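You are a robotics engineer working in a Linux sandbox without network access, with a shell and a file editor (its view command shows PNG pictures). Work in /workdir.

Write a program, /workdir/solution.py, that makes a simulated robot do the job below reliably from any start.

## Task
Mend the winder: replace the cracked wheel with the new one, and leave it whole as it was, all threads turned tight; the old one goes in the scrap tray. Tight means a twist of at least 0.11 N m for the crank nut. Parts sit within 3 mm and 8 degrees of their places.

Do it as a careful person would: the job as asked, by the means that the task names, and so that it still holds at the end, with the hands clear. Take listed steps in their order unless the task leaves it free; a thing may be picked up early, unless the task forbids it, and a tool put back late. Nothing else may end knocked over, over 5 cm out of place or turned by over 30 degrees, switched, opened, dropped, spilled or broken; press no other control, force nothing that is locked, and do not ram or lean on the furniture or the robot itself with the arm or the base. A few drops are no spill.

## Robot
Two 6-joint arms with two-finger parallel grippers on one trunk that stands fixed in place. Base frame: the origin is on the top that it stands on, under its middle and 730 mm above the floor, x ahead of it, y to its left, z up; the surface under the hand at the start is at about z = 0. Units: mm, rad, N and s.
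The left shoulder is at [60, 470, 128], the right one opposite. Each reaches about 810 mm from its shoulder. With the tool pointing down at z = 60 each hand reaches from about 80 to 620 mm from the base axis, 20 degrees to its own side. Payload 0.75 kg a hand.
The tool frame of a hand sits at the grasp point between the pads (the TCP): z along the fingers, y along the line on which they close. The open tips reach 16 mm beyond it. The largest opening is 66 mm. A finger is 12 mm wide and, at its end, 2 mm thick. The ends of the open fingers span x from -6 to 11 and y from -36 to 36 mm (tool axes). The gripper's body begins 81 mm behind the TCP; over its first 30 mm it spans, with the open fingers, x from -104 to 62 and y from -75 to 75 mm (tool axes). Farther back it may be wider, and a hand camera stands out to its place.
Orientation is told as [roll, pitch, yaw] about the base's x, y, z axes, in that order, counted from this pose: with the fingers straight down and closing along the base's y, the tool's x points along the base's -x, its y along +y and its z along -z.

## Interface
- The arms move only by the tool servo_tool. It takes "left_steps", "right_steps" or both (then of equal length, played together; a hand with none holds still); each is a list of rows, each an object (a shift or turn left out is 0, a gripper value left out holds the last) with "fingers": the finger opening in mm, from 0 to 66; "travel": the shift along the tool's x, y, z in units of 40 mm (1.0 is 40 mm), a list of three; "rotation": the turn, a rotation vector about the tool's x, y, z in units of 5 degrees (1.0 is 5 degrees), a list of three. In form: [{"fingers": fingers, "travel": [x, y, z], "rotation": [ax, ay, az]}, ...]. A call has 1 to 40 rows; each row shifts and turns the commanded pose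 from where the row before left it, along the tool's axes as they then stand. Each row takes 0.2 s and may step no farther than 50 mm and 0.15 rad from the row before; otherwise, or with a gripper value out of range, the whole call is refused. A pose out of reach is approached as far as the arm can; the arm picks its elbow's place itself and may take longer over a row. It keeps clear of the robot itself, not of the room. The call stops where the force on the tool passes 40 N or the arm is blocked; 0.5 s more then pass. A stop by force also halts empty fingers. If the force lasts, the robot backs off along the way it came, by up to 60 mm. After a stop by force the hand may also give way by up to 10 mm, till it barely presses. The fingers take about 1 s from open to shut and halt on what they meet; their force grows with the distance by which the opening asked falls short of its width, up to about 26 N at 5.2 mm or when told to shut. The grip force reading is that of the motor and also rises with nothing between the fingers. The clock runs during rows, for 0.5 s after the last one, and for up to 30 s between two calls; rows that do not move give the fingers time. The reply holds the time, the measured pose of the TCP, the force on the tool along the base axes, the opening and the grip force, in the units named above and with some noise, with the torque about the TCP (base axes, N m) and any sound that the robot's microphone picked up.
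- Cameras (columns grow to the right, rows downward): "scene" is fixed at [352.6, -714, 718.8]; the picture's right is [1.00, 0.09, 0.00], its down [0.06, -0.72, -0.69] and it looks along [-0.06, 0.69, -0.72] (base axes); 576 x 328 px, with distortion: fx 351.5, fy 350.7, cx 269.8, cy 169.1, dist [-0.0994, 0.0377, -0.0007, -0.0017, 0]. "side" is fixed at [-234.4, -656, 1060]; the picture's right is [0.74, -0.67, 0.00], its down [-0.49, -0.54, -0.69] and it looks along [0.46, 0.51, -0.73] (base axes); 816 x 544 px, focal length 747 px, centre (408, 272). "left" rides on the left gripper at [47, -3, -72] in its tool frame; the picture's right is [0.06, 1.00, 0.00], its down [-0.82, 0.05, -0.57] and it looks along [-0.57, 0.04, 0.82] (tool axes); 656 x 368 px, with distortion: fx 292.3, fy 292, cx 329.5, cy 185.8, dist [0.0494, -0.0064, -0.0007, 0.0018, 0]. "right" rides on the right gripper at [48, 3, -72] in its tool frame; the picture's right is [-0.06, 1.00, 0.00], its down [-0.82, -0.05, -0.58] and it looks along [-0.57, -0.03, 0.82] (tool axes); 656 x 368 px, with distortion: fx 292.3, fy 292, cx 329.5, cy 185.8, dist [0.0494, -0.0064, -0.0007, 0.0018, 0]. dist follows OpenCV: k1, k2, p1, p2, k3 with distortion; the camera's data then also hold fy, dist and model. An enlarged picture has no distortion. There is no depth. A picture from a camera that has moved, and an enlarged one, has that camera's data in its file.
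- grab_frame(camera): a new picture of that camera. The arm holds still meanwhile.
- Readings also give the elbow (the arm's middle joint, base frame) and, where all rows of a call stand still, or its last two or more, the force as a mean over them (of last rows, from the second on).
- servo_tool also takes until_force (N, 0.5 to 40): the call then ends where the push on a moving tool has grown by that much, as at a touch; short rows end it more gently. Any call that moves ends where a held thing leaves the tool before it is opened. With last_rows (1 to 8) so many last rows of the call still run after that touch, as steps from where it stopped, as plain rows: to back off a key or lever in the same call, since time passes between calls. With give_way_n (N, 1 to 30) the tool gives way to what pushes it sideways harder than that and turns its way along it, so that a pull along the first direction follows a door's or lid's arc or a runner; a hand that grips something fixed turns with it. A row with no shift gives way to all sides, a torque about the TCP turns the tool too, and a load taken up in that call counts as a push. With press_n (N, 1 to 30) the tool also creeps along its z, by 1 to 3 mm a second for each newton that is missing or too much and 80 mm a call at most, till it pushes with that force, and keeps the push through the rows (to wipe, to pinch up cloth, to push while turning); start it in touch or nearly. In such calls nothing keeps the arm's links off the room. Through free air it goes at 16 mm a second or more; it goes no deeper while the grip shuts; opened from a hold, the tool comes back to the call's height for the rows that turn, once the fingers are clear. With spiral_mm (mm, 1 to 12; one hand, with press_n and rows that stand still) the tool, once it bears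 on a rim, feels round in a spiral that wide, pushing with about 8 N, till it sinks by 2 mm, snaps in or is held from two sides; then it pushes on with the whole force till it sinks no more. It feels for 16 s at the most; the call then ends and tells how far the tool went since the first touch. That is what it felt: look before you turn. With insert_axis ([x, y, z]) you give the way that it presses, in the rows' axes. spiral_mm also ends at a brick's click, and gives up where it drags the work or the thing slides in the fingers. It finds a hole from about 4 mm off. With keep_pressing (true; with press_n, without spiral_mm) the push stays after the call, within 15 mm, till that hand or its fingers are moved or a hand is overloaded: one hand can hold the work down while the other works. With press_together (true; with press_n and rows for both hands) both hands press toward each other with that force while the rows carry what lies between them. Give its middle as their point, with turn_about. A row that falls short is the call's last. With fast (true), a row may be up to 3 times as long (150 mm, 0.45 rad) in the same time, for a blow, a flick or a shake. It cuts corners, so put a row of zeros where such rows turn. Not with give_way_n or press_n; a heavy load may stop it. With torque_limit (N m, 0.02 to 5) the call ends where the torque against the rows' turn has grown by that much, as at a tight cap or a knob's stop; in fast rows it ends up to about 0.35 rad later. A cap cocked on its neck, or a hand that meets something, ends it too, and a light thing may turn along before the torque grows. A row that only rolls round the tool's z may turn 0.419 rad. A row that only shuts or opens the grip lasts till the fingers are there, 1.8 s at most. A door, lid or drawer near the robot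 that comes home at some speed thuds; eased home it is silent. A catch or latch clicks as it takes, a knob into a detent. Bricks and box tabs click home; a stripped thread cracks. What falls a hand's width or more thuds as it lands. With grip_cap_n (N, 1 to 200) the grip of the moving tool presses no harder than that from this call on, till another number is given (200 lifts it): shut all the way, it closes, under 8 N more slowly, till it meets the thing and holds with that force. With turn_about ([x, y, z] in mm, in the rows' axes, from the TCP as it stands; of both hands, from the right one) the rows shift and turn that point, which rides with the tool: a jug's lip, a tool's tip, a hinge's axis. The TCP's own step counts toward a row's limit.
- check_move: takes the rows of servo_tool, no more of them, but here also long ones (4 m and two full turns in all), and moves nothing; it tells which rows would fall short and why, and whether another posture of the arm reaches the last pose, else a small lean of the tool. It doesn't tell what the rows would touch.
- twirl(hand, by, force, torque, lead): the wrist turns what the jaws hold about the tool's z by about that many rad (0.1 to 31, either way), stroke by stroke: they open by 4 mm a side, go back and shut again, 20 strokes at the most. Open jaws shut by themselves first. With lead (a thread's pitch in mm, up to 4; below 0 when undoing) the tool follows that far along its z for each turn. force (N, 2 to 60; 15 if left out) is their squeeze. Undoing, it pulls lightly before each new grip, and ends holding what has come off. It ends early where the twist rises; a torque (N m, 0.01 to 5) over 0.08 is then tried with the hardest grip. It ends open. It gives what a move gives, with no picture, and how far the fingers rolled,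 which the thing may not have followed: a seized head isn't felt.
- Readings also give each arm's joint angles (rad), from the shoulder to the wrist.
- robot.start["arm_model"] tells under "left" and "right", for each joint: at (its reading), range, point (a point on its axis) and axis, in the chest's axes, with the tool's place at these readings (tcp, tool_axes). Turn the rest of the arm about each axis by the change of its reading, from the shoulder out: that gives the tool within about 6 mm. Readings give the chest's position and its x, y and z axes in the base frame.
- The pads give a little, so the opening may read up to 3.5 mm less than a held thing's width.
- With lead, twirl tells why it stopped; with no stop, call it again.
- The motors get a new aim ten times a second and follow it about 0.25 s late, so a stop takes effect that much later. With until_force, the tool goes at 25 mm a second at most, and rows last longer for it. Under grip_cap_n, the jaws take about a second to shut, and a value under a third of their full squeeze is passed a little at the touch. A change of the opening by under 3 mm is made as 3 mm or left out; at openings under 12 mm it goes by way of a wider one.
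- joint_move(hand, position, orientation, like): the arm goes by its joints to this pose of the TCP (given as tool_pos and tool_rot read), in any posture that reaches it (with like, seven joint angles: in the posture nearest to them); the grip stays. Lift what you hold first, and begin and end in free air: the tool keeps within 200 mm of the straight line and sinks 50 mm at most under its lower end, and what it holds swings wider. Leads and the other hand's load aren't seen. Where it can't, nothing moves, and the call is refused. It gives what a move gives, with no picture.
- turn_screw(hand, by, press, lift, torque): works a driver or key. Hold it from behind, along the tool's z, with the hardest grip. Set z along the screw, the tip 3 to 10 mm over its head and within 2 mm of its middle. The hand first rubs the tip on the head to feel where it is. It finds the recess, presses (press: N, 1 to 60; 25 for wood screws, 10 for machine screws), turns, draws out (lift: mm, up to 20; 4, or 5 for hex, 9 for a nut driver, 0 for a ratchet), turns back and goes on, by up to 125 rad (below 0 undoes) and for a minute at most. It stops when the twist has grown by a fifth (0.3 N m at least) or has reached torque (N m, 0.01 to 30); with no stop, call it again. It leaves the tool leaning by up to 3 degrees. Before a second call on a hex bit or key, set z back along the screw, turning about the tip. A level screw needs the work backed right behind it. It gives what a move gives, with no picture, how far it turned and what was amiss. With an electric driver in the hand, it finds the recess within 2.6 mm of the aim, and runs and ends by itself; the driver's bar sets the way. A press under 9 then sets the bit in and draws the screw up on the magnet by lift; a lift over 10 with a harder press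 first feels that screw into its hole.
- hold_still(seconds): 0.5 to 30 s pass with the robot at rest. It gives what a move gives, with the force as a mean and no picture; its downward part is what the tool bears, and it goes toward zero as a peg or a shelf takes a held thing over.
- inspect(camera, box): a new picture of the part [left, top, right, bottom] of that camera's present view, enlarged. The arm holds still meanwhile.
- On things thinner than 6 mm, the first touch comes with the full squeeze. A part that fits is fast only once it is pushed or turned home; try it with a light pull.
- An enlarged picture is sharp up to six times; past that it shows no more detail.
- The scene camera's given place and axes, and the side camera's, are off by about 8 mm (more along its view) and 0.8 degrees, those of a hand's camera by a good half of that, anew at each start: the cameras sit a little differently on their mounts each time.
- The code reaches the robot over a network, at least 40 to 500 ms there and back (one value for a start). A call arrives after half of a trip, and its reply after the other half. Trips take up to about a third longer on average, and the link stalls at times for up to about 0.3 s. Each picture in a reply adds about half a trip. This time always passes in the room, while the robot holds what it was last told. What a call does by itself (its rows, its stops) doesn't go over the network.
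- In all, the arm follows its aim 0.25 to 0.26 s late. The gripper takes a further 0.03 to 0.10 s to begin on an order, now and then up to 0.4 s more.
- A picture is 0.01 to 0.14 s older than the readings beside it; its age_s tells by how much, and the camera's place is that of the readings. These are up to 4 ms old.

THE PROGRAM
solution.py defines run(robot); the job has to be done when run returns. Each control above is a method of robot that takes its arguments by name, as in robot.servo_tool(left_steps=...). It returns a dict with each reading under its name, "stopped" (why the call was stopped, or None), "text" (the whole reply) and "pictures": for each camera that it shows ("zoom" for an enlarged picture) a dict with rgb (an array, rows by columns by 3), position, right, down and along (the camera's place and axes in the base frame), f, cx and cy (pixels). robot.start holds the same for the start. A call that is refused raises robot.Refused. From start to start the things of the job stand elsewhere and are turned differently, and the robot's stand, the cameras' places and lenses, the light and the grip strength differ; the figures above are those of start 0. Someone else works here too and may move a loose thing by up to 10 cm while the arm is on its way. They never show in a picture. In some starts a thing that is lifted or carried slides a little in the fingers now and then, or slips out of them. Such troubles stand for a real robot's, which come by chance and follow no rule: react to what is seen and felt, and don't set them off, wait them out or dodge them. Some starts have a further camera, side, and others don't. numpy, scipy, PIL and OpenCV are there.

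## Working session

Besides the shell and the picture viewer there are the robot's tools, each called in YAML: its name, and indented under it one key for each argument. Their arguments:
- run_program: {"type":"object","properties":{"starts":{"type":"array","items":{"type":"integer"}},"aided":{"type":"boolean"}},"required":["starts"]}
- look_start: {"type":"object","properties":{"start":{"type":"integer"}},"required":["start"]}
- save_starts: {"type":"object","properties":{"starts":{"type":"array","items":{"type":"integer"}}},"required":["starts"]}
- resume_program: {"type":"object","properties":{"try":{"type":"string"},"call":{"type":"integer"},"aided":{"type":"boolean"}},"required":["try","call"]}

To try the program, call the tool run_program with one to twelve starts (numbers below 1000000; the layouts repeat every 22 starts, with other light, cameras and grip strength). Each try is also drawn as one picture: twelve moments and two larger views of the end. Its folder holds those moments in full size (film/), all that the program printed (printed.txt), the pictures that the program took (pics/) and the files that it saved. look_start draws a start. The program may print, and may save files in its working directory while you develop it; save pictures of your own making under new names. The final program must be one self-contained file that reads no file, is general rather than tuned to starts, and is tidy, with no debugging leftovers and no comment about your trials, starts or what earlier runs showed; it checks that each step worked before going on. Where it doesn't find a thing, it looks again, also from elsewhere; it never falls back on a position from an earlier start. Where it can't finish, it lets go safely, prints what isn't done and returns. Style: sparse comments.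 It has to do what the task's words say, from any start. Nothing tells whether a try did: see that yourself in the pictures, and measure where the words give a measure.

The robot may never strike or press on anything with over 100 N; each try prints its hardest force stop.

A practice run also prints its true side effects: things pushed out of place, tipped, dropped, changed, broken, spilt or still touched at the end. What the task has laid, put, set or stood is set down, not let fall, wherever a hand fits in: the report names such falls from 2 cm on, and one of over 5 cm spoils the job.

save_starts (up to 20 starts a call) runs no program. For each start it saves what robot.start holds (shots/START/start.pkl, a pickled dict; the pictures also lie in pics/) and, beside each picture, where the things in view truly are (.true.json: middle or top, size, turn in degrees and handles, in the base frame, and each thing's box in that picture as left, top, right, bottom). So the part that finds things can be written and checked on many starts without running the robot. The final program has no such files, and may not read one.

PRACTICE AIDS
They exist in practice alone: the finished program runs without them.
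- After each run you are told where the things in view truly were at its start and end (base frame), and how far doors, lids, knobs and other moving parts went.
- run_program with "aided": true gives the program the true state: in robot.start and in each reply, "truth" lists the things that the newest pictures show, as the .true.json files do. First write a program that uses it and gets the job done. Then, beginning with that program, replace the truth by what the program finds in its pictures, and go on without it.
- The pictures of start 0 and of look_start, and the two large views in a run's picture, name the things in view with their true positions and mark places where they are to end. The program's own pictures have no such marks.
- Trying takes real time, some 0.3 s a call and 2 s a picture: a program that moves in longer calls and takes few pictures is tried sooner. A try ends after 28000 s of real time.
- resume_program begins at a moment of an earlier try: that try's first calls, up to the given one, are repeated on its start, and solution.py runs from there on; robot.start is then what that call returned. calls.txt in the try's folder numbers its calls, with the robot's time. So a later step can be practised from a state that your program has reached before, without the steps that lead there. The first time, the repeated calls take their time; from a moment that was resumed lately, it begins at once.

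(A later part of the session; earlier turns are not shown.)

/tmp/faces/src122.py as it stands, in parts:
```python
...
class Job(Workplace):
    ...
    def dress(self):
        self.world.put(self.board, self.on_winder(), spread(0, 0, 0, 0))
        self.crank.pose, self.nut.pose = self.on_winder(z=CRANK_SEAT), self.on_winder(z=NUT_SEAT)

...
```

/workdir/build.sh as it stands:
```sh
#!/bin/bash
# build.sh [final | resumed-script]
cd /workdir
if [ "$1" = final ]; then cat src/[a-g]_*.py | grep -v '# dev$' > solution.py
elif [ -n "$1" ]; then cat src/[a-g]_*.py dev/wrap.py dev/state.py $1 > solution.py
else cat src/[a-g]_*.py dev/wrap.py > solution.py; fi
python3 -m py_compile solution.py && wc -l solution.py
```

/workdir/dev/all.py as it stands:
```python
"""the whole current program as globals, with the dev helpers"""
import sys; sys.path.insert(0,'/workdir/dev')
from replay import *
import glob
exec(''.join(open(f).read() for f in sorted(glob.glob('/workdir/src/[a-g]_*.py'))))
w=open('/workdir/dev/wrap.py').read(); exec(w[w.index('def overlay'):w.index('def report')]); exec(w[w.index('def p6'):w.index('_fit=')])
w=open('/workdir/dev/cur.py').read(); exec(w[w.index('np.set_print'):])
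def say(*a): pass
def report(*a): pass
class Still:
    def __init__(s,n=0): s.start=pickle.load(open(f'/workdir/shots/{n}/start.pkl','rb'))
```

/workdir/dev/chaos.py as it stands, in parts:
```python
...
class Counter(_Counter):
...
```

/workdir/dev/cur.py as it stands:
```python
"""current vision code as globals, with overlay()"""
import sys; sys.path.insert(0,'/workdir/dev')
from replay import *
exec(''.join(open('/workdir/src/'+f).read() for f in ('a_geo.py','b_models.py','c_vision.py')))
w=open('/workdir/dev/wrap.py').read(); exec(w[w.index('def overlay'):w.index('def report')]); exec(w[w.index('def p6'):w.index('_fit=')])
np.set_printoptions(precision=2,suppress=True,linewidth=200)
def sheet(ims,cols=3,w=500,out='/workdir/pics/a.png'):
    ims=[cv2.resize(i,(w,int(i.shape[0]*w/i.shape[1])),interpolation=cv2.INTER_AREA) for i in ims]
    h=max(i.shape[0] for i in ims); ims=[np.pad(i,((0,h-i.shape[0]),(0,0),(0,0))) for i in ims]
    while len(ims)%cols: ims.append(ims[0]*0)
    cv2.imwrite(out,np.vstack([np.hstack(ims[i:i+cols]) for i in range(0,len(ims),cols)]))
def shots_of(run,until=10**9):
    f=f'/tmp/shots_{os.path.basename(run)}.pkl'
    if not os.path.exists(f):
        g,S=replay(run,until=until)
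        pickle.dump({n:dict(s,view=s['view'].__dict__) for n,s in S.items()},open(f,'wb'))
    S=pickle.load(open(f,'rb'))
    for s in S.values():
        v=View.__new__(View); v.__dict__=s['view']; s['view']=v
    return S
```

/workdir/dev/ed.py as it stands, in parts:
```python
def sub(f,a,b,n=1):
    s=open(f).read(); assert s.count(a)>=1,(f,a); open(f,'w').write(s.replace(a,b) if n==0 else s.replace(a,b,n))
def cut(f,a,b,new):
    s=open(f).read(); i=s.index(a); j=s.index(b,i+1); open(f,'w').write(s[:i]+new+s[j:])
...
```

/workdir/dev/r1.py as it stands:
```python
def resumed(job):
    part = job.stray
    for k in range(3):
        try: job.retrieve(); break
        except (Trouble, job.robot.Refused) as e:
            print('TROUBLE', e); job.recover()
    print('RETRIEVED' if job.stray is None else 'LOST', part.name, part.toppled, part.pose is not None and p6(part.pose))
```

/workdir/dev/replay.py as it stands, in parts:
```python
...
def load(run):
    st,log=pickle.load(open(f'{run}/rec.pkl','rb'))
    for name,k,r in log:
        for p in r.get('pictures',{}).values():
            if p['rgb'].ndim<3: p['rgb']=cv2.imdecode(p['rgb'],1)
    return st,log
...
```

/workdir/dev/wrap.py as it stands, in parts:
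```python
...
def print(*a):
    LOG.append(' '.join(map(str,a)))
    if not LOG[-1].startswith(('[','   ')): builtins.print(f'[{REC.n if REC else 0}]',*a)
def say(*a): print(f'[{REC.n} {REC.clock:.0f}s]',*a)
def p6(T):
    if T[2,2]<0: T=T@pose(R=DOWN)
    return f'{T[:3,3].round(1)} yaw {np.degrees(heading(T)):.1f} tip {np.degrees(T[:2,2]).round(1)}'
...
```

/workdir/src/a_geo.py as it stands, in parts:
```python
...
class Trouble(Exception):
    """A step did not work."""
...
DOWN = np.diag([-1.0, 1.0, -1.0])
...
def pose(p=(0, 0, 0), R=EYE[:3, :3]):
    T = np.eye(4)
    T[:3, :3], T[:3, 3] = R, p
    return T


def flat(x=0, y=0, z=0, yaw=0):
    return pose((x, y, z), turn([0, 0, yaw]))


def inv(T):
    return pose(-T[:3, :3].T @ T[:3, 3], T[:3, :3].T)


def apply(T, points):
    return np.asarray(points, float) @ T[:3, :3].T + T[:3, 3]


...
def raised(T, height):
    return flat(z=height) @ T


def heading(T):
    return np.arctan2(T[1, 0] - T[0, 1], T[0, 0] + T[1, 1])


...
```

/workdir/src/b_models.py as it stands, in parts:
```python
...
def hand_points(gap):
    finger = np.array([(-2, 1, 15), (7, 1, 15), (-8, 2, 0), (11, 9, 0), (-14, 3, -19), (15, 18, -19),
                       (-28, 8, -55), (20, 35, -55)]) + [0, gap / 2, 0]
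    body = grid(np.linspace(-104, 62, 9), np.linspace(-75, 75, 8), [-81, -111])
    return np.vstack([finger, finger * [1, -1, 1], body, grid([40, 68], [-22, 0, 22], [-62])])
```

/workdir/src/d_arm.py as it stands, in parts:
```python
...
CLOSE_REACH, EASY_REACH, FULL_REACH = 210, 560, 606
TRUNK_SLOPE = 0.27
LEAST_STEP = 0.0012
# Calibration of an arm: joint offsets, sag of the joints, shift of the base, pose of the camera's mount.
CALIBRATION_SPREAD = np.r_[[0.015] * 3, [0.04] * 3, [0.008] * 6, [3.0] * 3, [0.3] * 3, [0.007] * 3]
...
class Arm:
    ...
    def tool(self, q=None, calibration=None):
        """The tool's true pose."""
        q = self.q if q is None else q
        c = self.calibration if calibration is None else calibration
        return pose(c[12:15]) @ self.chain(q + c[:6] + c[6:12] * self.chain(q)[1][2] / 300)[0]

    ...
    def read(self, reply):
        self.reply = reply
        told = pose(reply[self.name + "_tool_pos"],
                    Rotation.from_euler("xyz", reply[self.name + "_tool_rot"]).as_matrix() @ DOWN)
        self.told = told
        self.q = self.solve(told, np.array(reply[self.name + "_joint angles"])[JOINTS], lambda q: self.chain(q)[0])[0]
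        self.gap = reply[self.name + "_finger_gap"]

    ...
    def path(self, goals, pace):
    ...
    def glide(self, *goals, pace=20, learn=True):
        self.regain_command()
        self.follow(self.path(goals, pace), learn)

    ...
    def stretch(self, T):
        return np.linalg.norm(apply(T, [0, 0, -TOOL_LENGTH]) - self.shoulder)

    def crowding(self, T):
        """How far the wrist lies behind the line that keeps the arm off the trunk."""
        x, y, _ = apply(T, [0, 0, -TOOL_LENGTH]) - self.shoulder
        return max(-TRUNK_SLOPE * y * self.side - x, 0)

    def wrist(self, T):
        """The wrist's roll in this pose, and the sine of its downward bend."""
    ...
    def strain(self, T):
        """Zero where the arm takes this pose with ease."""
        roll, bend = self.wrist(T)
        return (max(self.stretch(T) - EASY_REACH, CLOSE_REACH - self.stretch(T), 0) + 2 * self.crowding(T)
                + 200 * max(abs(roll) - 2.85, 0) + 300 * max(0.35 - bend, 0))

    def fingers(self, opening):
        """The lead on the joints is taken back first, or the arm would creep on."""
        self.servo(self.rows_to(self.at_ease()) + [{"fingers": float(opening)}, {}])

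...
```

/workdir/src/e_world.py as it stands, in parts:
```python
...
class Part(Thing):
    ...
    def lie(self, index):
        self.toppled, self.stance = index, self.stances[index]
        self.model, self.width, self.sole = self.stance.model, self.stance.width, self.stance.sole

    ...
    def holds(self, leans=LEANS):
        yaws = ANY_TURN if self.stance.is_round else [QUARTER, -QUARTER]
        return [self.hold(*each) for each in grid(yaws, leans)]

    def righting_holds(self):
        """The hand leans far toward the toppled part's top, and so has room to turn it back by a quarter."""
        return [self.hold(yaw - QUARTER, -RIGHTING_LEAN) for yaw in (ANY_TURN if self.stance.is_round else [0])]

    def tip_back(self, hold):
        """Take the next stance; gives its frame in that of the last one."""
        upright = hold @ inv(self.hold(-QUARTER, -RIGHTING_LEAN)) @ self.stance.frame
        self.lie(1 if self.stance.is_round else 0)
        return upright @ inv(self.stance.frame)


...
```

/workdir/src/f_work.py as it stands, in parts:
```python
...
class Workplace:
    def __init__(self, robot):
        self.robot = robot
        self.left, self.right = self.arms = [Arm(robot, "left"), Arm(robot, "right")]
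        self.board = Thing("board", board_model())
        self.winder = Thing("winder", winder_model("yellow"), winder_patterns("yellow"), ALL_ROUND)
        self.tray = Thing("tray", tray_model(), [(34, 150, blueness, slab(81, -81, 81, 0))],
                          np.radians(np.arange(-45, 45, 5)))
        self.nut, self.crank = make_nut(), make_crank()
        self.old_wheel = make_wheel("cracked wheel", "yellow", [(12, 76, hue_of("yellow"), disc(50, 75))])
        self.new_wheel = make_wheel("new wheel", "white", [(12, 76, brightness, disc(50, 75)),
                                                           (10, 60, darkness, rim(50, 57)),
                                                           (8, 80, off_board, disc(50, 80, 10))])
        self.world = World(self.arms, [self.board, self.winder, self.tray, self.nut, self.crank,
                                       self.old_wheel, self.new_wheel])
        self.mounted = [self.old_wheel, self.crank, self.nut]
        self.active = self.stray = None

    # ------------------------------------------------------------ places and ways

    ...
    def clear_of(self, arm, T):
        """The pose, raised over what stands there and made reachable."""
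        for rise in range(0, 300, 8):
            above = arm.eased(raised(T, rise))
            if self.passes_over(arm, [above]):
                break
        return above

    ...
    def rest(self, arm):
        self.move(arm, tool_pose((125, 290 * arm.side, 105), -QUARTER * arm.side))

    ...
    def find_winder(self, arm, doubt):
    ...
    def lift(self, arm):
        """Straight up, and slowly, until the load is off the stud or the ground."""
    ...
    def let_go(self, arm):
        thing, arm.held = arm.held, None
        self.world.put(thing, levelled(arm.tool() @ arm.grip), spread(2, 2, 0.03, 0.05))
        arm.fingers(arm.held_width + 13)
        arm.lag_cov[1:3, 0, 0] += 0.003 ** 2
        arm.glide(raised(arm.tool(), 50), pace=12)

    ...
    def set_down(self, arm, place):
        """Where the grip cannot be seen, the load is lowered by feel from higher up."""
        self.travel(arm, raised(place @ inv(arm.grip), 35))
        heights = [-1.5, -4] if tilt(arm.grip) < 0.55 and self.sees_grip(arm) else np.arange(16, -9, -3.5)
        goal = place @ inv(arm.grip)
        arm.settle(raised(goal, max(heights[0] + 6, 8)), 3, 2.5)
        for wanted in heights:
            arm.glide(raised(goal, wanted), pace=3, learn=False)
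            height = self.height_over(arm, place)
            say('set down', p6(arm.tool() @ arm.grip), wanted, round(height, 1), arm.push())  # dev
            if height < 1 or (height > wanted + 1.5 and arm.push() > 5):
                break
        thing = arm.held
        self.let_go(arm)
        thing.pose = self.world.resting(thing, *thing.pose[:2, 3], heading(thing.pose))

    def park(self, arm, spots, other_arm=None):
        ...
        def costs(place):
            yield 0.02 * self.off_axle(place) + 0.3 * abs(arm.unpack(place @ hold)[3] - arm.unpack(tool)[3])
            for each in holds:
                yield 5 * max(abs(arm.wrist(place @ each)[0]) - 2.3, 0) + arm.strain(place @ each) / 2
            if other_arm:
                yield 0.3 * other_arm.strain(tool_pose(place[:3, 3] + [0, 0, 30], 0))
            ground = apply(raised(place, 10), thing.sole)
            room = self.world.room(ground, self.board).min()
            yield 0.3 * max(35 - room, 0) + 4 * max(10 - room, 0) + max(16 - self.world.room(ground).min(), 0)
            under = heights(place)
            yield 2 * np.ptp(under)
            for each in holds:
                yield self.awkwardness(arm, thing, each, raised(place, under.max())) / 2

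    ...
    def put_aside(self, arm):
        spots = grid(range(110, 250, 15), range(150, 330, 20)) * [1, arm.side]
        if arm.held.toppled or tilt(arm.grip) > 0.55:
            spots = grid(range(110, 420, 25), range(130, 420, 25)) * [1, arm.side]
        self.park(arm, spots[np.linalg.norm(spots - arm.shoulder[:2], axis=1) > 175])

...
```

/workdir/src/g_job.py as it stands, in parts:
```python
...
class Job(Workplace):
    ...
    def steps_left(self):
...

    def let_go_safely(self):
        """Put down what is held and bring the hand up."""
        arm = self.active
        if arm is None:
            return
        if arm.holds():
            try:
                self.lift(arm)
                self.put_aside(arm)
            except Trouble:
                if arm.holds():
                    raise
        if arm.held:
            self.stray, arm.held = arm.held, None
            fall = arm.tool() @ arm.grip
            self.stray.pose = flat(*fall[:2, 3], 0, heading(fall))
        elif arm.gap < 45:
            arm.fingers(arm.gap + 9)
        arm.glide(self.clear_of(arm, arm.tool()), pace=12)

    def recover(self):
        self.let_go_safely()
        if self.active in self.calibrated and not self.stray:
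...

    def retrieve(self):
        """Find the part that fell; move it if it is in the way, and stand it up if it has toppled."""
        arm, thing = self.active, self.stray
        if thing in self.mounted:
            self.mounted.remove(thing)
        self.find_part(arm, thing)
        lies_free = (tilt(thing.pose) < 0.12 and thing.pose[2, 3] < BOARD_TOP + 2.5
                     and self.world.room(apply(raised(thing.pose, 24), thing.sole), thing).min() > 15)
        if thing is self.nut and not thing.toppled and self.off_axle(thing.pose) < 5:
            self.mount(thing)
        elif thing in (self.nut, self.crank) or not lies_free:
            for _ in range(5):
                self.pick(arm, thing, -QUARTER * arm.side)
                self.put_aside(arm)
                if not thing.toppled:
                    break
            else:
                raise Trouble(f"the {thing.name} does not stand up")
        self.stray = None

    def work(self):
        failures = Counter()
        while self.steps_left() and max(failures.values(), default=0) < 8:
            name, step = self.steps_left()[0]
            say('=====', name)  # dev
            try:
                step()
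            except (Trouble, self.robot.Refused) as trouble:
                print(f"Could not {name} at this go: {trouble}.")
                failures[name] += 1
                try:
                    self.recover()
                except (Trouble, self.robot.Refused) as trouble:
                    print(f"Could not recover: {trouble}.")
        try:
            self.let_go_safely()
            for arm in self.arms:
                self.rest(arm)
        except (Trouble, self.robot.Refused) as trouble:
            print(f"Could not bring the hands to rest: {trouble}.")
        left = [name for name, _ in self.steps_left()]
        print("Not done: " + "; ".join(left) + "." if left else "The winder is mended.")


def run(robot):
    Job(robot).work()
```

View /workdir/runs/039_start137/film.png

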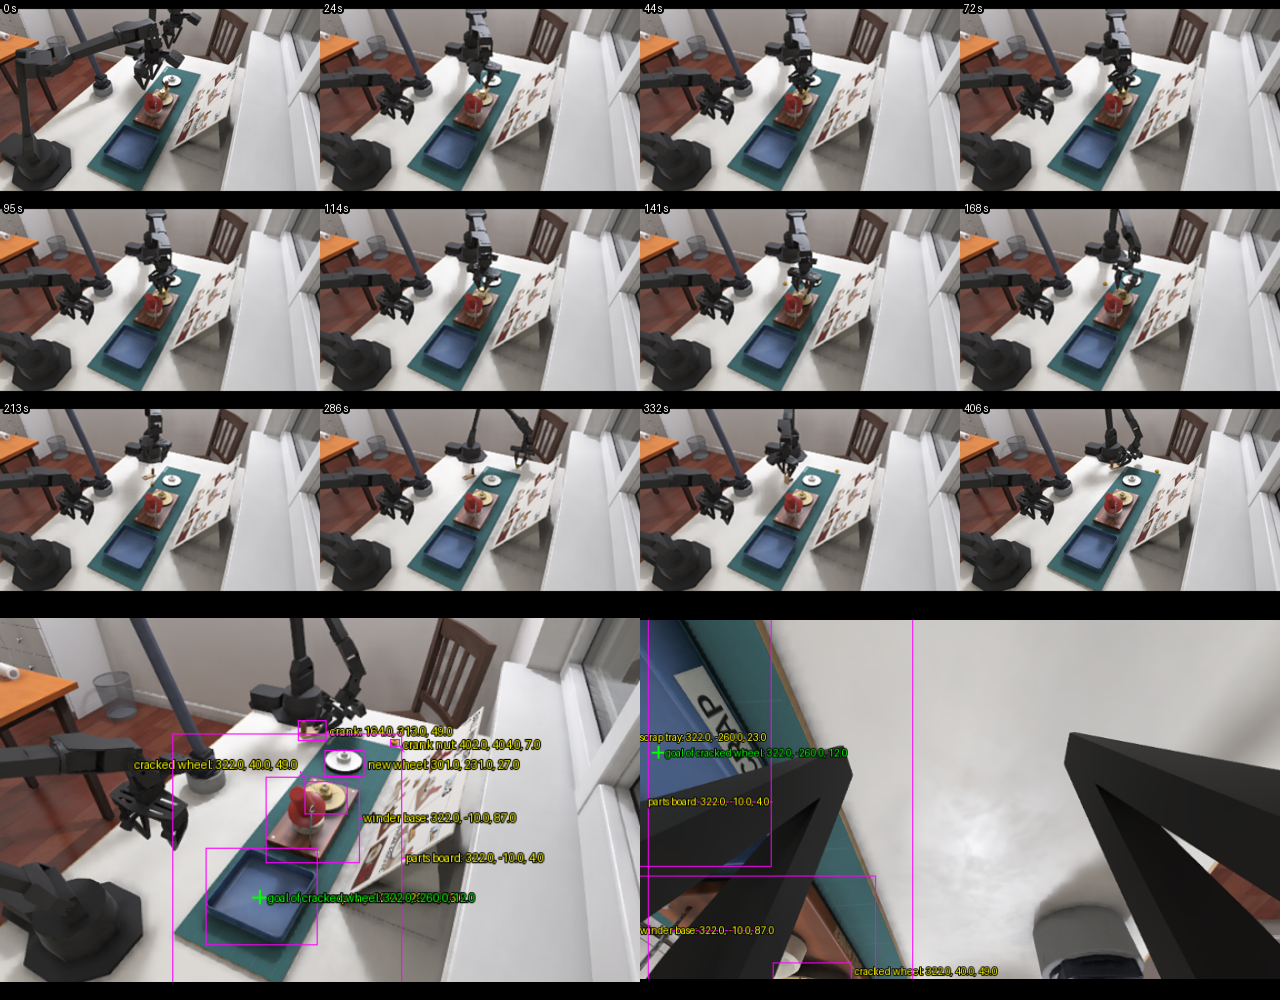

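```bash
cd /workdir && python3 - <<'E'
import pickle, numpy as np
np.set_printoptions(precision=2,suppress=True,linewidth=200)
first,log=pickle.load(open('runs/039_start137/rec.pkl','rb'))
print(np.array(first['arm_model']['left']['range']))
for i,(n,k,r) in enumerate(log):
    if i+163<185: continue
    rows=k.get('left_steps',[])
    print(i+163,n,len(rows),r.get('left_tool_pos'),r.get('left_tool_rot'),r.get('left_joint angles'),r.get('left_force'),r.get('left_torque'),r.get('left_elbow'),r.get('clock'))
print(log[193-163][2]['text'])
E
ls runs/039_start137/ov runs/039_start137/film runs/039_start137/pics
```

```text
[[-3.05  3.05]
 [-1.82  1.22]
 [ 0.    0.  ]
 [ 0.03  3.11]
 [-3.05  3.05]
 [-1.83  2.2 ]
 [-3.05  3.05]]
185 servo_tool 3 [158.9, 138.9, 72.1] [-0.012, -0.928, -2.498] [0.805, 0.215, 0.0, 2.166, 1.014, 1.204, -2.311] [1.6, -0.3, 0.3] [0.01, -0.01, -0.05] [143.9, 381.8, 409.0] 357.6
186 servo_tool 6 [159.1, 138.8, 91.4] [-0.017, -0.925, -2.489] [0.805, 0.164, 0.0, 2.149, 0.993, 1.237, -2.244] [-0.2, 0.0, -2.3] [-0.05, -0.05, 0.05] [135.1, 392.0, 414.0] 359.4
187 servo_tool 40 [183.4, 335.8, 54.2] [0.0, 0.751, 0.918] [0.126, -0.134, 0.0, 2.595, 0.681, 1.211, 0.62] [1.0, 0.4, 0.4] [0.03, 0.03, 0.0] [79.0, 468.0, 433.0] 376.1
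188 servo_tool 1 [183.4, 335.8, 53.6] [0.0, 0.75, 0.92] [0.126, -0.133, 0.0, 2.595, 0.682, 1.21, 0.618] [0.8, 0.6, 0.8] [0.02, 0.07, 0.0] [79.0, 468.0, 433.0] 377.0
189 servo_tool 3 [183.0, 335.2, 43.1] [-0.003, 0.751, 0.909] [0.129, -0.091, 0.0, 2.606, 0.696, 1.169, 0.578] [0.8, 0.2, 1.3] [0.02, 0.03, 0.0] [92.0, 465.9, 432.2] 378.2
190 servo_tool 2 [181.9, 335.4, 41.1] [0.003, 0.747, 0.92] [0.131, -0.091, 0.0, 2.613, 0.696, 1.159, 0.583] [2.2, 1.0, -0.6] [0.06, 0.04, -0.15] [92.0, 465.9, 432.2] 379.2
191 servo_tool 4 [182.0, 335.5, 40.8] [0.002, 0.744, 0.922] [0.133, -0.091, 0.0, 2.615, 0.696, 1.155, 0.583] [0.6, 2.1, 1.5] [0.17, 0.06, -0.16] [92.0, 465.9, 432.2] 380.7
192 servo_tool 5 [182.4, 335.2, 41.6] [-0.007, 0.738, 0.914] [0.134, -0.099, 0.0, 2.615, 0.698, 1.152, 0.586] [0.1, 0.7, 1.3] [0.01, 0.05, -0.04] [89.0, 466.1, 432.0] 382.3
193 servo_tool 6 [179.3, 335.0, 42.0] [-0.005, 0.733, 0.915] [0.141, -0.112, 0.0, 2.623, 0.695, 1.15, 0.592] [0.4, -0.4, 0.9] [0.02, 0.06, -0.01] [86.0, 465.9, 433.0] 384.2
194 servo_tool 8 [180.6, 334.7, 40.8] [-0.003, 0.726, 0.922] [0.145, -0.11, 0.0, 2.623, 0.698, 1.141, 0.599] [-1.8, -0.2, 0.1] [0.01, 0.06, 0.0] [86.0, 465.9, 433.0] 386.4
195 servo_tool 9 [180.2, 334.2, 41.1] [-0.004, 0.723, 0.922] [0.15, -0.117, 0.0, 2.625, 0.696, 1.138, 0.606] [-0.4, -1.4, 0.2] [0.02, 0.04, 0.01] [84.0, 466.0, 432.9] 388.9
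196 servo_tool 10 [177.2, 334.1, 41.3] [-0.005, 0.723, 0.92] [0.152, -0.126, 0.0, 2.635, 0.698, 1.138, 0.604] [-0.3, 0.3, 0.2] [0.01, 0.05, 0.02] [81.1, 466.9, 433.0] 391.3
197 joint_move 0 [177.6, 334.1, 40.9] [-0.005, 0.723, 0.922] [0.152, -0.122, 0.0, 2.635, 0.7, 1.134, 0.604] [0.0, 1.2, -0.2] [0.01, 0.01, -0.02] [82.1, 466.9, 433.0] 392.2
198 servo_tool 6 [181.1, 334.6, 62.7] [-0.025, 0.707, 0.909] [0.152, -0.215, 0.0, 2.604, 0.667, 1.21, 0.679] [-0.8, 1.0, -2.1] [-0.01, -0.1, 0.03] [53.9, 470.8, 433.9] 394.0
199 servo_tool 2 [185.3, 335.5, 53.7] [-0.009, 0.745, 0.916] [0.126, -0.133, 0.0, 2.594, 0.684, 1.204, 0.618] [-1.5, 0.0, 0.2] [0.03, 0.04, -0.01] [78.9, 468.1, 432.9] 402.3
200 servo_tool 3 [183.2, 335.5, 42.6] [0.003, 0.749, 0.928] [0.126, -0.093, 0.0, 2.609, 0.698, 1.164, 0.586] [0.7, -0.4, 0.8] [0.03, 0.02, -0.06] [90.9, 466.0, 432.1] 403.6
201 servo_tool 2 [182.7, 336.1, 41.3] [-0.003, 0.742, 0.93] [0.124, -0.099, 0.0, 2.62, 0.702, 1.152, 0.585] [2.0, 0.4, -1.5] [0.02, -0.01, -0.08] [88.9, 465.9, 432.0] 404.6
202 servo_tool 4 [182.5, 336.1, 41.3] [-0.003, 0.742, 0.93] [0.124, -0.099, 0.0, 2.62, 0.702, 1.152, 0.585] [2.8, -0.2, -1.3] [0.02, 0.02, -0.07] [88.9, 465.9, 432.0] 405.6
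clock: 384.2
left_tool_pos: [179.3, 335.0, 42.0]
left_tool_rot: [-0.005, 0.733, 0.915]
left_force: [0.4, -0.4, 0.9]
left_torque: [0.02, 0.06, -0.01]
left_finger_gap: 30.7
left_grasp_force: 32.8
left_joint angles: [0.141, -0.112, 0.0, 2.623, 0.695, 1.15, 0.592]
left_elbow: [86.0, 465.9, 433.0]
right_tool_pos: [125.4, -289.1, 109.5]
right_tool_rot: [-0.016, -0.024, 1.585]
right_force: [0.4, 0.4, -1.1]
right_torque: [-0.04, -0.01, -0.01]
right_finger_gap: 66.1
right_grasp_force: 0.0
right_joint angles: [1.232, -0.501, 0.0, 2.45, -0.009, 1.166, -0.351]
right_elbow: [28.9, -557.2, 420.0]
left joints allow a turn about the tool's z of: [0.0, -0.873]
chest position: [-0.2, 0.1, 127.9]
chest axes: [[1.0, 0.0, 0.0], [0.0, 1.0, 0.0], [0.0, 0.0, 1.0]]
runs/039_start137/film:
00_0s.png
01_24s.png
02_44s.png
03_72s.png
04_95s.png
05_114s.png
06_141s.png
07_168s.png
08_213s.png
09_286s.png
10_332s.png
11_406s.png

runs/039_start137/ov:
166_crank.jpg
169_crank.jpg
175_held_crank.jpg
182_crank.jpg

runs/039_start137/pics:
197_scene.json
197_scene.png
200_left.json
200_left.png
201_zoom.json
201_zoom.png
204_zoom.json
204_zoom.png
211_zoom.json
211_zoom.png
219_zoom.json
219_zoom.png
```

```bash
cd /workdir && cat > dev/t45.py <<'E'
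exec(open('/workdir/dev/all.py').read())
import glob
H=hand_points(30)
for run in sorted(glob.glob('runs/03[5-9]_*')):
    if not os.path.exists(run+'/rec.pkl'): continue
    first,log=pickle.load(open(run+'/rec.pkl','rb'))
    best=[]
    for i,(n,k,r) in enumerate(log):
        for name,s in (('left',1),('right',-1)):
            if name+'_steps' in k and name+'_tool_pos' in r:
                T=pose(r[name+'_tool_pos'],Rotation.from_euler('xyz',r[name+'_tool_rot']).as_matrix()@DOWN)
                P=apply(T,H); d=np.hypot(P[:,0]-60,P[:,1]-470*s)+1e3*(P[:,2]>170)
                best.append((round(d.min()),i+1,name,P[d.argmin()].round().tolist(),'reach' in r['text']))
    print(run,sorted(best)[:2])
E
python3 dev/t45.py
```

```text
runs/035_start120 [(120, 379, 'left', [103.0, 358.0, 170.0], False), (120, 380, 'right', [100.0, -357.0, 166.0], False)]
runs/035_start121 [(114, 269, 'left', [112.0, 368.0, 168.0], False), (116, 107, 'left', [111.0, 365.0, 168.0], False)]
runs/035_start122 [(92, 133, 'left', [65.0, 378.0, 166.0], False), (92, 134, 'left', [65.0, 378.0, 166.0], False)]
runs/035_start123 [(94, 170, 'left', [135.0, 414.0, 143.0], False), (94, 171, 'left', [136.0, 416.0, 124.0], False)]
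runs/035_start124 [(114, 121, 'left', [95.0, 361.0, 169.0], False), (116, 94, 'left', [95.0, 359.0, 170.0], False)]
runs/035_start125 [(121, 2, 'left', [104.0, 357.0, 169.0], False), (123, 100, 'right', [109.0, -357.0, 169.0], False)]
runs/035_start126 [(36, 167, 'left', [78.0, 438.0, 159.0], False), (38, 166, 'left', [79.0, 437.0, 138.0], False)]
runs/035_start127 [(113, 175, 'right', [104.0, -366.0, 169.0], False), (121, 2, 'left', [104.0, 357.0, 169.0], False)]
runs/035_start128 [(113, 120, 'right', [95.0, -363.0, 166.0], False), (114, 272, 'right', [94.0, -361.0, 163.0], False)]
runs/035_start129 [(119, 302, 'right', [102.0, -358.0, 164.0], False), (120, 133, 'right', [104.0, -358.0, 168.0], False)]
runs/035_start130 [(114, 129, 'left', [99.0, 363.0, 170.0], False), (115, 326, 'right', [104.0, -363.0, 167.0], False)]
runs/035_start131 [(120, 2, 'left', [105.0, 358.0, 170.0], False), (120, 355, 'right', [97.0, -356.0, 170.0], False)]
runs/036_start0 [(83, 20, 'left', [94.0, 394.0, 109.0], False), (83, 21, 'left', [94.0, 394.0, 109.0], False)]
runs/037_start132 [(97, 203, 'right', [146.0, -425.0, 158.0], False), (97, 204, 'right', [146.0, -425.0, 145.0], False)]
runs/037_start137 [(149, 154, 'left', [151.0, 352.0, 122.0], False), (150, 156, 'left', [153.0, 353.0, 104.0], False)]
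runs/038_start132 [(248, 23, 'right', [215.0, -277.0, 120.0], False), (248, 24, 'right', [215.0, -277.0, 118.0], False)]
runs/039_start137 [(100, 34, 'left', [143.0, 413.0, 152.0], True), (102, 31, 'left', [136.0, 403.0, 166.0], False)]
```

```bash
cd /workdir && python3 - <<'E'
exec(open('/workdir/dev/ed.py').read())
sub(D,'''        roll, bend = self.wrist(T)
        return (max(self.stretch(T) - EASY_REACH, CLOSE_REACH - self.stretch(T), 0) + 2 * self.crowding(T)
                + 200 * max(abs(roll) - 2.85, 0) + 300 * max(0.35 - bend, 0))
''','''        roll, bend = self.wrist(T)
        off_shoulder = np.linalg.norm(apply(T, HAND_CORNERS) - self.shoulder, axis=1).min()
        return (max(self.stretch(T) - EASY_REACH, CLOSE_REACH - self.stretch(T), 0) + 2 * self.crowding(T)
                + 200 * max(abs(roll) - 2.85, 0) + 300 * max(0.35 - bend, 0) + max(150 - off_shoulder, 0))
''')
sub(D,'''TRUNK_SLOPE = 0.27
''','''TRUNK_SLOPE = 0.27
HAND_CORNERS = np.array([(0, -75, -96), (0, 75, -96), (-104, 0, -96)])
''')
sub(F,'''                break
        thing = arm.held
        self.let_go(arm)
''','''                break
        else:
            if height > 8:
                raise Trouble(f"the {arm.held.name} does not get down")
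        thing = arm.held
        self.let_go(arm)
''')
sub(F,'''            for each in holds:
                yield 5 * max(''','''            yield 30 * sum(np.linalg.norm(place[:2, 3] - spot) < 60 for spot in self.bad_spots)
            for each in holds:
                yield 5 * max(''')
sub(F,'''        self.active = self.stray = None
''','''        self.active = self.stray = None
        self.bad_spots = []
''')
cut(G,'    def let_go_safely(self):','    def retrieve(self):','''    def let_go_safely(self):
        """Put down what is held and bring the hand up."""
        arm = self.active
        if arm is None:
            return
        if arm.holds():
            self.bad_spots.append(arm.tool()[:2, 3])
            self.lift(arm)
            self.put_aside(arm)
        elif arm.held:
            self.stray, arm.held = arm.held, None
            fall = arm.tool() @ arm.grip
            self.stray.pose = flat(*fall[:2, 3], 0, heading(fall))
        elif arm.gap < 45:
            arm.fingers(arm.gap + 9)
        arm.glide(self.clear_of(arm, arm.tool()), pace=12)

    def check_winder(self):
        if self.active in self.calibrated and not self.stray:
            self.find_winder(self.active, 8)

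''')
cut(G,'    def work(self):','def run(robot):','''    def attempt(self, name, step):
        say('=====', name)  # dev
        try:
            step()
        except (Trouble, self.robot.Refused) as trouble:
            print(f"Could not {name} at this go: {trouble}.")
            return False
        return True

    def recover(self):
        if any(self.attempt("let go", self.let_go_safely) for _ in range(4)):
            self.attempt("check on the winder", self.check_winder)
        return not any(arm.held for arm in self.arms)

    def rest_both(self):
        for arm in sorted(self.arms, key=lambda arm: arm is not self.active):
            self.rest(arm)

    def work(self):
        failures = Counter()
        while self.steps_left():
            name, step = self.steps_left()[0]
            if not self.attempt(name, step):
                failures[name] += 1
                if not self.recover() or failures[name] == 8:
                    break
        for _ in range(2):
            if self.attempt("bring the hands to rest", self.rest_both):
                break
        left = [name for name, _ in self.steps_left()]
        print("Not done: " + "; ".join(left) + "." if left else "The winder is mended.")


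''')
E
sed -n '/def let_go_safely/,$p' src/g_job.py | head -100; cat dev/ed.py
```

```text
    def let_go_safely(self):
        """Put down what is held and bring the hand up."""
        arm = self.active
        if arm is None:
            return
        if arm.holds():
            self.bad_spots.append(arm.tool()[:2, 3])
            self.lift(arm)
            self.put_aside(arm)
        elif arm.held:
            self.stray, arm.held = arm.held, None
            fall = arm.tool() @ arm.grip
            self.stray.pose = flat(*fall[:2, 3], 0, heading(fall))
        elif arm.gap < 45:
            arm.fingers(arm.gap + 9)
        arm.glide(self.clear_of(arm, arm.tool()), pace=12)

    def check_winder(self):
        if self.active in self.calibrated and not self.stray:
            self.find_winder(self.active, 8)

    def retrieve(self):
        """Find the part that fell; move it if it is in the way, and stand it up if it has toppled."""
        arm, thing = self.active, self.stray
        if thing in self.mounted:
            self.mounted.remove(thing)
        self.find_part(arm, thing)
        lies_free = (tilt(thing.pose) < 0.12 and thing.pose[2, 3] < BOARD_TOP + 2.5
                     and self.world.room(apply(raised(thing.pose, 24), thing.sole), thing).min() > 15)
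        if thing is self.nut and not thing.toppled and self.off_axle(thing.pose) < 5:
            self.mount(thing)
        elif thing in (self.nut, self.crank) or not lies_free:
            for _ in range(5):
                self.pick(arm, thing, -QUARTER * arm.side)
                self.put_aside(arm)
                if not thing.toppled:
                    break
            else:
                raise Trouble(f"the {thing.name} does not stand up")
        self.stray = None

    def attempt(self, name, step):
        say('=====', name)  # dev
        try:
            step()
        except (Trouble, self.robot.Refused) as trouble:
            print(f"Could not {name} at this go: {trouble}.")
            return False
        return True

    def recover(self):
        if any(self.attempt("let go", self.let_go_safely) for _ in range(4)):
            self.attempt("check on the winder", self.check_winder)
        return not any(arm.held for arm in self.arms)

    def rest_both(self):
        for arm in sorted(self.arms, key=lambda arm: arm is not self.active):
            self.rest(arm)

    def work(self):
        failures = Counter()
        while self.steps_left():
            name, step = self.steps_left()[0]
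            if not self.attempt(name, step):
                failures[name] += 1
                if not self.recover() or failures[name] == 8:
                    break
        for _ in range(2):
            if self.attempt("bring the hands to rest", self.rest_both):
                break
        left = [name for name, _ in self.steps_left()]
        print("Not done: " + "; ".join(left) + "." if left else "The winder is mended.")


def run(robot):
    Job(robot).work()
def sub(f,a,b,n=1):
    s=open(f).read(); assert s.count(a)>=1,(f,a); open(f,'w').write(s.replace(a,b) if n==0 else s.replace(a,b,n))
def cut(f,a,b,new):
    s=open(f).read(); i=s.index(a); j=s.index(b,i+1); open(f,'w').write(s[:i]+new+s[j:])
A,B,C,D,E,F,G=['/workdir/src/'+x+'.py' for x in 'a_geo b_models c_vision d_arm e_world f_work g_job'.split()]
```

```bash
cd /workdir && ./build.sh dev/r1.py
```

```text
2105 solution.py
```

resume_program:
  try: "037_start137"
  call: 162

```text
start 137: the program ran to its end; ended at 390 s after 35 calls; force stops 0; side effects: none; picture: runs/040_start137/film.png
truly, at the start (base frame, mm): new wheel middle [301.0, 231.0, 27.0], turned -156.0 degrees; crank middle [322.0, 62.0, 84.0], turned 90.0 degrees; crank nut middle [322.0, 40.0, 76.0], turned -90.0 degrees; cracked wheel middle [322.0, 40.0, 49.0], turned -90.0 degrees; scrap tray top [322.0, -260.0, 12.0], turned -90.0 degrees; winder base middle [322.0, -10.0, 87.0], turned -90.0 degrees; parts board middle [322.0, -10.0, 4.0], turned -90.0 degrees; scrap tray middle [322.0, -260.0, 23.0], turned -90.0 degrees; winder leaflet middle [555.0, 5.0, 133.0], turned -90.0 degrees
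truly, at the end (base frame, mm): new wheel middle [301.0, 231.0, 27.0], turned -156.0 degrees; crank middle [324.0, 384.0, 34.0], turned -97.0 degrees; crank nut middle [402.0, 404.0, 7.0], turned 22.0 degrees; cracked wheel middle [322.0, 40.0, 49.0], turned -89.0 degrees; scrap tray top [322.0, -260.0, 12.0], turned -90.0 degrees; scrap tray middle [322.0, -260.0, 23.0], turned -90.0 degrees; thread reel middle [227.0, -590.0, 21.0], turned -90.0 degrees; winder base middle [322.0, -10.0, 87.0], turned -90.0 degrees; parts board middle [322.0, -10.0, 4.0], turned -90.0 degrees
[197] RETRIEVED crank 0 [335.2 405.2   3.3] yaw 173.1 tip [-1.3 10.2]
```

```bash
cd /workdir && cut -c1-200 runs/040_start137/log.txt | grep -v -e guess | tail -22; cat dev/t44.py
```

```text
[169 328s]     crank [186.7 167.5  -0.5] yaw -22.5 tip [0.  0.1] | tool [183.6 162.9 118.3] yaw -112.4 tip [-0.1  0. ]
[170 331s] settled in 1 [0.2 0.4 0.2] [-0.  2. -1.]
[171 332s] settled in 1 [-0.2  0.4 -0.3] [-0.  2. -1.]
[171 332s] pick [-0.27  0.36 -0.35 -0.    0.   -0.  ]
[175 341s] see held crank: n 66 share 0.89 d [ 0.3 -0.3 -0.2] [-0.  -0.1 -0.6] sd [0.1 0.1 0.4] [0.3 0.3 0.3]
[175 341s]     grip [-0.3 -4.3 68.9] yaw -89.4 tip [-0.  -0.1]
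[176 343s] settled in 1 [-0.9 -1.1  2. ] [-5. -3.  2.]
[177 345s] set down [160.7 130.8  -0.8] yaw -52.0 tip [ 0.1 -0.3] -1.5 -0.8 7.0
[182 352s] see crank: n 69 share 1.00 d [ 1.3 -0.1  0.4] [-0.  -0.7 -0. ] sd [0.3 0.6 0.2] [0.3 0.3 2. ]
[182 352s]     crank [160.6 130.8   0.1] yaw -51.6 tip [-0.  0.] | tool [186.9 149.5 104.8] yaw -141.3 tip [35.  27.7]
[183 354s] settled in 1 [-0.4 -0.5  0. ] [-3. -0.  1.]
[184 355s] settled in 1 [-0.   0.6 -0.3] [6. 0. 2.]
[184 355s] pick [-0.41  0.46  0.11 -0.   -0.    0.01]
[189 379s] settled in 1 [-0.3 -0.2  0.8] [-2. -2. -0.]
[190 380s] set down [334.9 405.1  23.8] yaw 173.0 tip [0.2 0. ] 16.0 15.8 1.1
[191 381s] set down [335.4 405.1  20.7] yaw 173.0 tip [ 0.1 -0.1] 12.5 12.7 0.9
[192 382s] set down [334.6 404.9  17.1] yaw 173.2 tip [0. 0.] 9.0 9.1 1.2
[193 384s] set down [334.6 404.7  13.7] yaw 173.4 tip [-0.1 -0.1] 5.5 5.7 1.4
[194 385s] set down [334.8 405.   10. ] yaw 173.3 tip [-0.1 -0.1] 2.0 2.0 0.3
[195 386s] set down [335.2 405.2   7.7] yaw 173.1 tip [-0.2  0.2] -1.5 -0.3 4.9
RETRIEVED crank 0 [335.2 405.2   3.3] yaw 173.1 tip [-1.3 10.2]
[197 390s] cpu 14
exec(open('/workdir/dev/all.py').read())
import time
def mk(ax):
    j=Job(Still()); j.winder.pose=flat(*ax); j.dress(); j.tray.pose=flat(ax[0],ax[1]-300,8); j.new_wheel.pose=flat(ax[0]-30,ax[1]+180,8)
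    return j
for ax in ((322,40),(372,140),(272,-10)):
    j=mk(ax)
    for arm,part,idx in ((j.left,j.nut,0),(j.right,j.nut,0),(j.left,j.crank,0),(j.left,j.nut,2),(j.left,j.nut,1),(j.right,j.nut,2),(j.left,j.crank,1),(j.left,j.crank,2),(j.left,j.crank,3)):
        if arm is j.right and ax[1]>0: continue
        j.nut.pose=j.crank.pose=None
        part.lie(idx); hold=part.hold(QUARTER,0.1*(part is j.crank))
        T=j.on_winder(z=92)@hold
        arm.q=arm.path([arm.eased(T)],20)[-1]; arm.held=part; arm.grip=inv(hold)
        def sd(a,place):
            global P; P=place
        j.set_down=sd
        while True:
            t0=time.time(); j.put_aside(arm); dt=time.time()-t0
            try: q=arm.path([raised(P@inv(arm.grip),80),P@inv(arm.grip)],20)[-1]
            except Trouble as e: print('   TROUBLE',e); break
            arm.q=q
            print(ax,arm.name,part.name,part.toppled,p6(P),'tool',p6(P@inv(arm.grip))[20:],'q',q,'wrist',np.round(arm.wrist(P@inv(arm.grip)),2),'awk',round(j.awkwardness(arm,part,inv(arm.grip),P)),f'{dt:.1f}s')
            if not part.toppled: break
            part.pose=P; h=j.best_hold(arm,part,-QUARTER*arm.side,None)
            try: q=arm.path([raised(P@h,80),P@h],20)[-1]
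            except Trouble as e: print('   TROUBLE',e); break
            arm.q=q
            print('     next',round(tilt(h),2),p6(P@h)[20:],'q',q,'wrist',np.round(arm.wrist(P@h),2),'awk',round(j.awkwardness(arm,part,h)))
            if tilt(h)<0.8: break
            arm.grip=inv(h)@part.tip_back(h); part.pose=None
        part.lie(0); arm.held=None; arm.read(j.robot.start)
```

```bash
cd /workdir && cat > dev/t46.py <<'E'
exec(open('/workdir/dev/all.py').read())
j=Job(Still()); j.winder.pose=flat(322,40); j.dress(); j.tray.pose=flat(322,-260,8); j.new_wheel.pose=flat(301,231,8); j.nut.pose=flat(402,404); j.crank.pose=None
arm,part=j.left,j.crank
part.lie(3); P=flat(160,130,0,np.radians(-52)); h=part.righting_holds()[0]
arm.q=arm.path([raised(P@h,20)],20)[-1]; arm.held=part
arm.grip=inv(h)@part.tip_back(h)
def cheapest(options,costs):
    rows=[(sum(c),p6(o),np.round(c,1)) for o in options for c in [list(costs(o))]]
    rows.sort(key=lambda r:r[0])
    for r in rows[:14]: print(r)
    raise SystemExit
j.put_aside(arm)
E
time python3 dev/t46.py; sed -n '/def park/,/def put_aside/p' src/f_work.py
```

```text
(np.float64(42.08204158613591), '[310. 405.   0.] yaw 173.0 tip [-0.  0.]', array([ 8.5,  0. ,  0. ,  0. , 14. , 16. ,  3.6,  0. ]))
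(np.float64(42.082726115701554), '[335. 405.   0.] yaw 173.0 tip [-0.  0.]', array([ 8.5,  0. ,  0. ,  0. , 14. , 16. ,  3.6,  0. ]))
(np.float64(42.1155084336874), '[285. 405.   0.] yaw 173.0 tip [-0.  0.]', array([ 8.5,  0. ,  0. ,  0. , 14. , 16. ,  3.6,  0. ]))
(np.float64(42.16058140247565), '[310. 405.   0.] yaw -172.0 tip [ 0. -0.]', array([ 8.6,  0. ,  0. ,  0. , 14. , 16. ,  3.6,  0. ]))
(np.float64(42.161265932041296), '[335. 405.   0.] yaw -172.0 tip [ 0. -0.]', array([ 8.6,  0. ,  0. ,  0. , 14. , 16. ,  3.6,  0. ]))
(np.float64(44.295727131283186), '[310. 405.   0.] yaw 158.0 tip [-0.  0.]', array([ 8.4,  0. ,  0. ,  0. , 14. , 16. ,  3.6,  2.3]))
(np.float64(44.29641166084883), '[335. 405.   0.] yaw 158.0 tip [-0.  0.]', array([ 8.4,  0. ,  0. ,  0. , 14. , 16. ,  3.6,  2.3]))
(np.float64(44.329193978834695), '[285. 405.   0.] yaw 158.0 tip [-0.  0.]', array([ 8.4,  0. ,  0. ,  0. , 14. , 16. ,  3.6,  2.3]))
(np.float64(47.7388992410749), '[310. 405.   0.] yaw 143.0 tip [-0.  0.]', array([ 8.3,  0. ,  0. ,  0. , 14. , 16. ,  5. ,  4.4]))
(np.float64(47.7723660886264), '[285. 405.   0.] yaw 143.0 tip [-0.  0.]', array([ 8.4,  0. ,  0. ,  0. , 14. , 16. ,  5. ,  4.4]))
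(np.float64(48.08075650763383), '[335. 405.   0.] yaw 143.0 tip [-0.  0.]', array([ 8.3,  0. ,  0. ,  0. , 14.3, 16. ,  5. ,  4.4]))
(np.float64(48.88701104891475), '[310. 405.   0.] yaw -157.0 tip [ 0. -0.]', array([ 8.6,  0. ,  4.2,  0. , 14. , 16. ,  3.6,  2.4]))
(np.float64(49.13066595487085), '[335. 405.   0.] yaw -157.0 tip [ 0. -0.]', array([ 8.6,  0. ,  3.9,  0. , 14.3, 16. ,  3.8,  2.4]))
(np.float64(49.8232259305501), '[285. 405.   0.] yaw -172.0 tip [ 0. -0.]', array([ 8.6,  0. ,  1.4,  0. , 14. , 16. ,  9.8,  0. ]))
    def park(self, arm, spots, other_arm=None):
        """Set the load down at the best of these spots: roomy, level, near the winder and easy to take up again."""
        thing, hold, tool = arm.held, inv(arm.grip), arm.tool()
        later = thing.righting_holds() if thing.toppled else [thing.hold(QUARTER) if thing is self.crank else hold]
        holds = [hold, max(later, key=lambda each: each[:3, 1] @ hold[:3, 1])]

        def heights(place):
            return surface(self.world.placed(), apply(place, thing.sole)[:, :2])

        def costs(place):
            yield 0.02 * self.off_axle(place) + 0.3 * abs(arm.unpack(place @ hold)[3] - arm.unpack(tool)[3])
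            yield 30 * sum(np.linalg.norm(place[:2, 3] - spot) < 60 for spot in self.bad_spots)
            for each in holds:
                yield 5 * max(abs(arm.wrist(place @ each)[0]) - 2.3, 0) + arm.strain(place @ each) / 2
            if other_arm:
                yield 0.3 * other_arm.strain(tool_pose(place[:3, 3] + [0, 0, 30], 0))
            ground = apply(raised(place, 10), thing.sole)
            room = self.world.room(ground, self.board).min()
            yield 0.3 * max(35 - room, 0) + 4 * max(10 - room, 0) + max(16 - self.world.room(ground).min(), 0)
            under = heights(place)
            yield 2 * np.ptp(under)
            for each in holds:
                yield self.awkwardness(arm, thing, each, raised(place, under.max())) / 2

        best = cheapest([flat(*spot, 0, heading(tool @ arm.grip) + yaw) for spot in spots for yaw in ANY_TURN], costs)
        self.set_down(arm, raised(best, heights(best).max()))

    def put_aside(self, arm):
real	0m19.009s
user	0m18.807s
sys	0m0.133s
```

```bash
cd /workdir && sed -i 's/    for r in rows\[:14\]: print(r)/    for r in [r for r in rows if r[2][5]==0][:16]: print(r)/' dev/t46.py && python3 dev/t46.py
```

```text
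(np.float64(50.53150547878114), '[410. 330.   0.] yaw 173.0 tip [-0.  0.]', array([ 7.2,  0. ,  0. ,  0. , 14. ,  0. , 15.9, 13.4]))
(np.float64(51.63765652946404), '[335. 405.   0.] yaw 98.0 tip [0. 0.]', array([ 8.1,  0. ,  0. ,  2.3, 13.3,  0. , 18. , 10. ]))
(np.float64(52.606526680558005), '[410. 330.   0.] yaw 158.0 tip [-0.  0.]', array([ 7.2,  0. ,  0. ,  0. , 14.7,  0. , 16.7, 14. ]))
(np.float64(53.14776907281666), '[410. 330.   0.] yaw 128.0 tip [-0.  0.]', array([ 7. ,  0. ,  0. ,  0. , 14.9,  0. , 17.2, 14. ]))
(np.float64(53.156687580338875), '[335. 355.   0.] yaw 113.0 tip [0. 0.]', array([ 7.2,  0. ,  0. ,  0.1, 14.6,  0. , 17.3, 14. ]))
(np.float64(53.32818998008024), '[410. 330.   0.] yaw 143.0 tip [-0.  0.]', array([ 7.1,  0. ,  0. ,  0. , 15.3,  0. , 16.9, 14. ]))
(np.float64(53.60479605283946), '[360. 355.   0.] yaw 113.0 tip [0. 0.]', array([ 7.2,  0. ,  0. ,  0.3, 14.8,  0. , 17.3, 14. ]))
(np.float64(54.165982673120894), '[335. 355.   0.] yaw 98.0 tip [0. 0.]', array([ 7.1,  0. ,  0. ,  1.4, 14. ,  0. , 17.6, 14. ]))
(np.float64(54.20290539880407), '[410. 330.   0.] yaw 113.0 tip [0. 0.]', array([ 6.9,  0. ,  0. ,  0.2, 15.2,  0. , 17.8, 14. ]))
(np.float64(54.20588412920354), '[385. 330.   0.] yaw -172.0 tip [ 0. -0.]', array([ 7.2,  0. ,  0. ,  0. , 15.2,  0. , 17.8, 14. ]))
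(np.float64(54.477264231349736), '[235. 330.   0.] yaw -52.0 tip [0. 0.]', array([ 6.1,  0. ,  0. ,  0. , 14. ,  0. , 20.4, 14. ]))
(np.float64(54.54226998757819), '[410. 305.   0.] yaw 173.0 tip [-0.  0.]', array([ 6.8,  0. ,  0. ,  0. , 14.5,  0. , 19.9, 13.4]))
(np.float64(54.78353682000355), '[260. 330.   0.] yaw -67.0 tip [0. 0.]', array([ 6. ,  0. ,  0. ,  0. , 14. ,  0. , 20.8, 14. ]))
(np.float64(55.208464960207415), '[285. 330.   0.] yaw -67.0 tip [0. 0.]', array([ 5.9,  0. ,  0.1,  0. , 16.1,  0. , 19.1, 14. ]))
(np.float64(55.398183954856044), '[410. 355.   0.] yaw 173.0 tip [-0.  0.]', array([ 7.7,  0. ,  0. ,  0. , 18.4,  0. , 15.9, 13.4]))
(np.float64(55.46583601228759), '[410. 305.   0.] yaw 158.0 tip [-0.  0.]', array([ 6.7,  0. ,  0. ,  0. , 18.1,  0. , 16.7, 14. ]))
```

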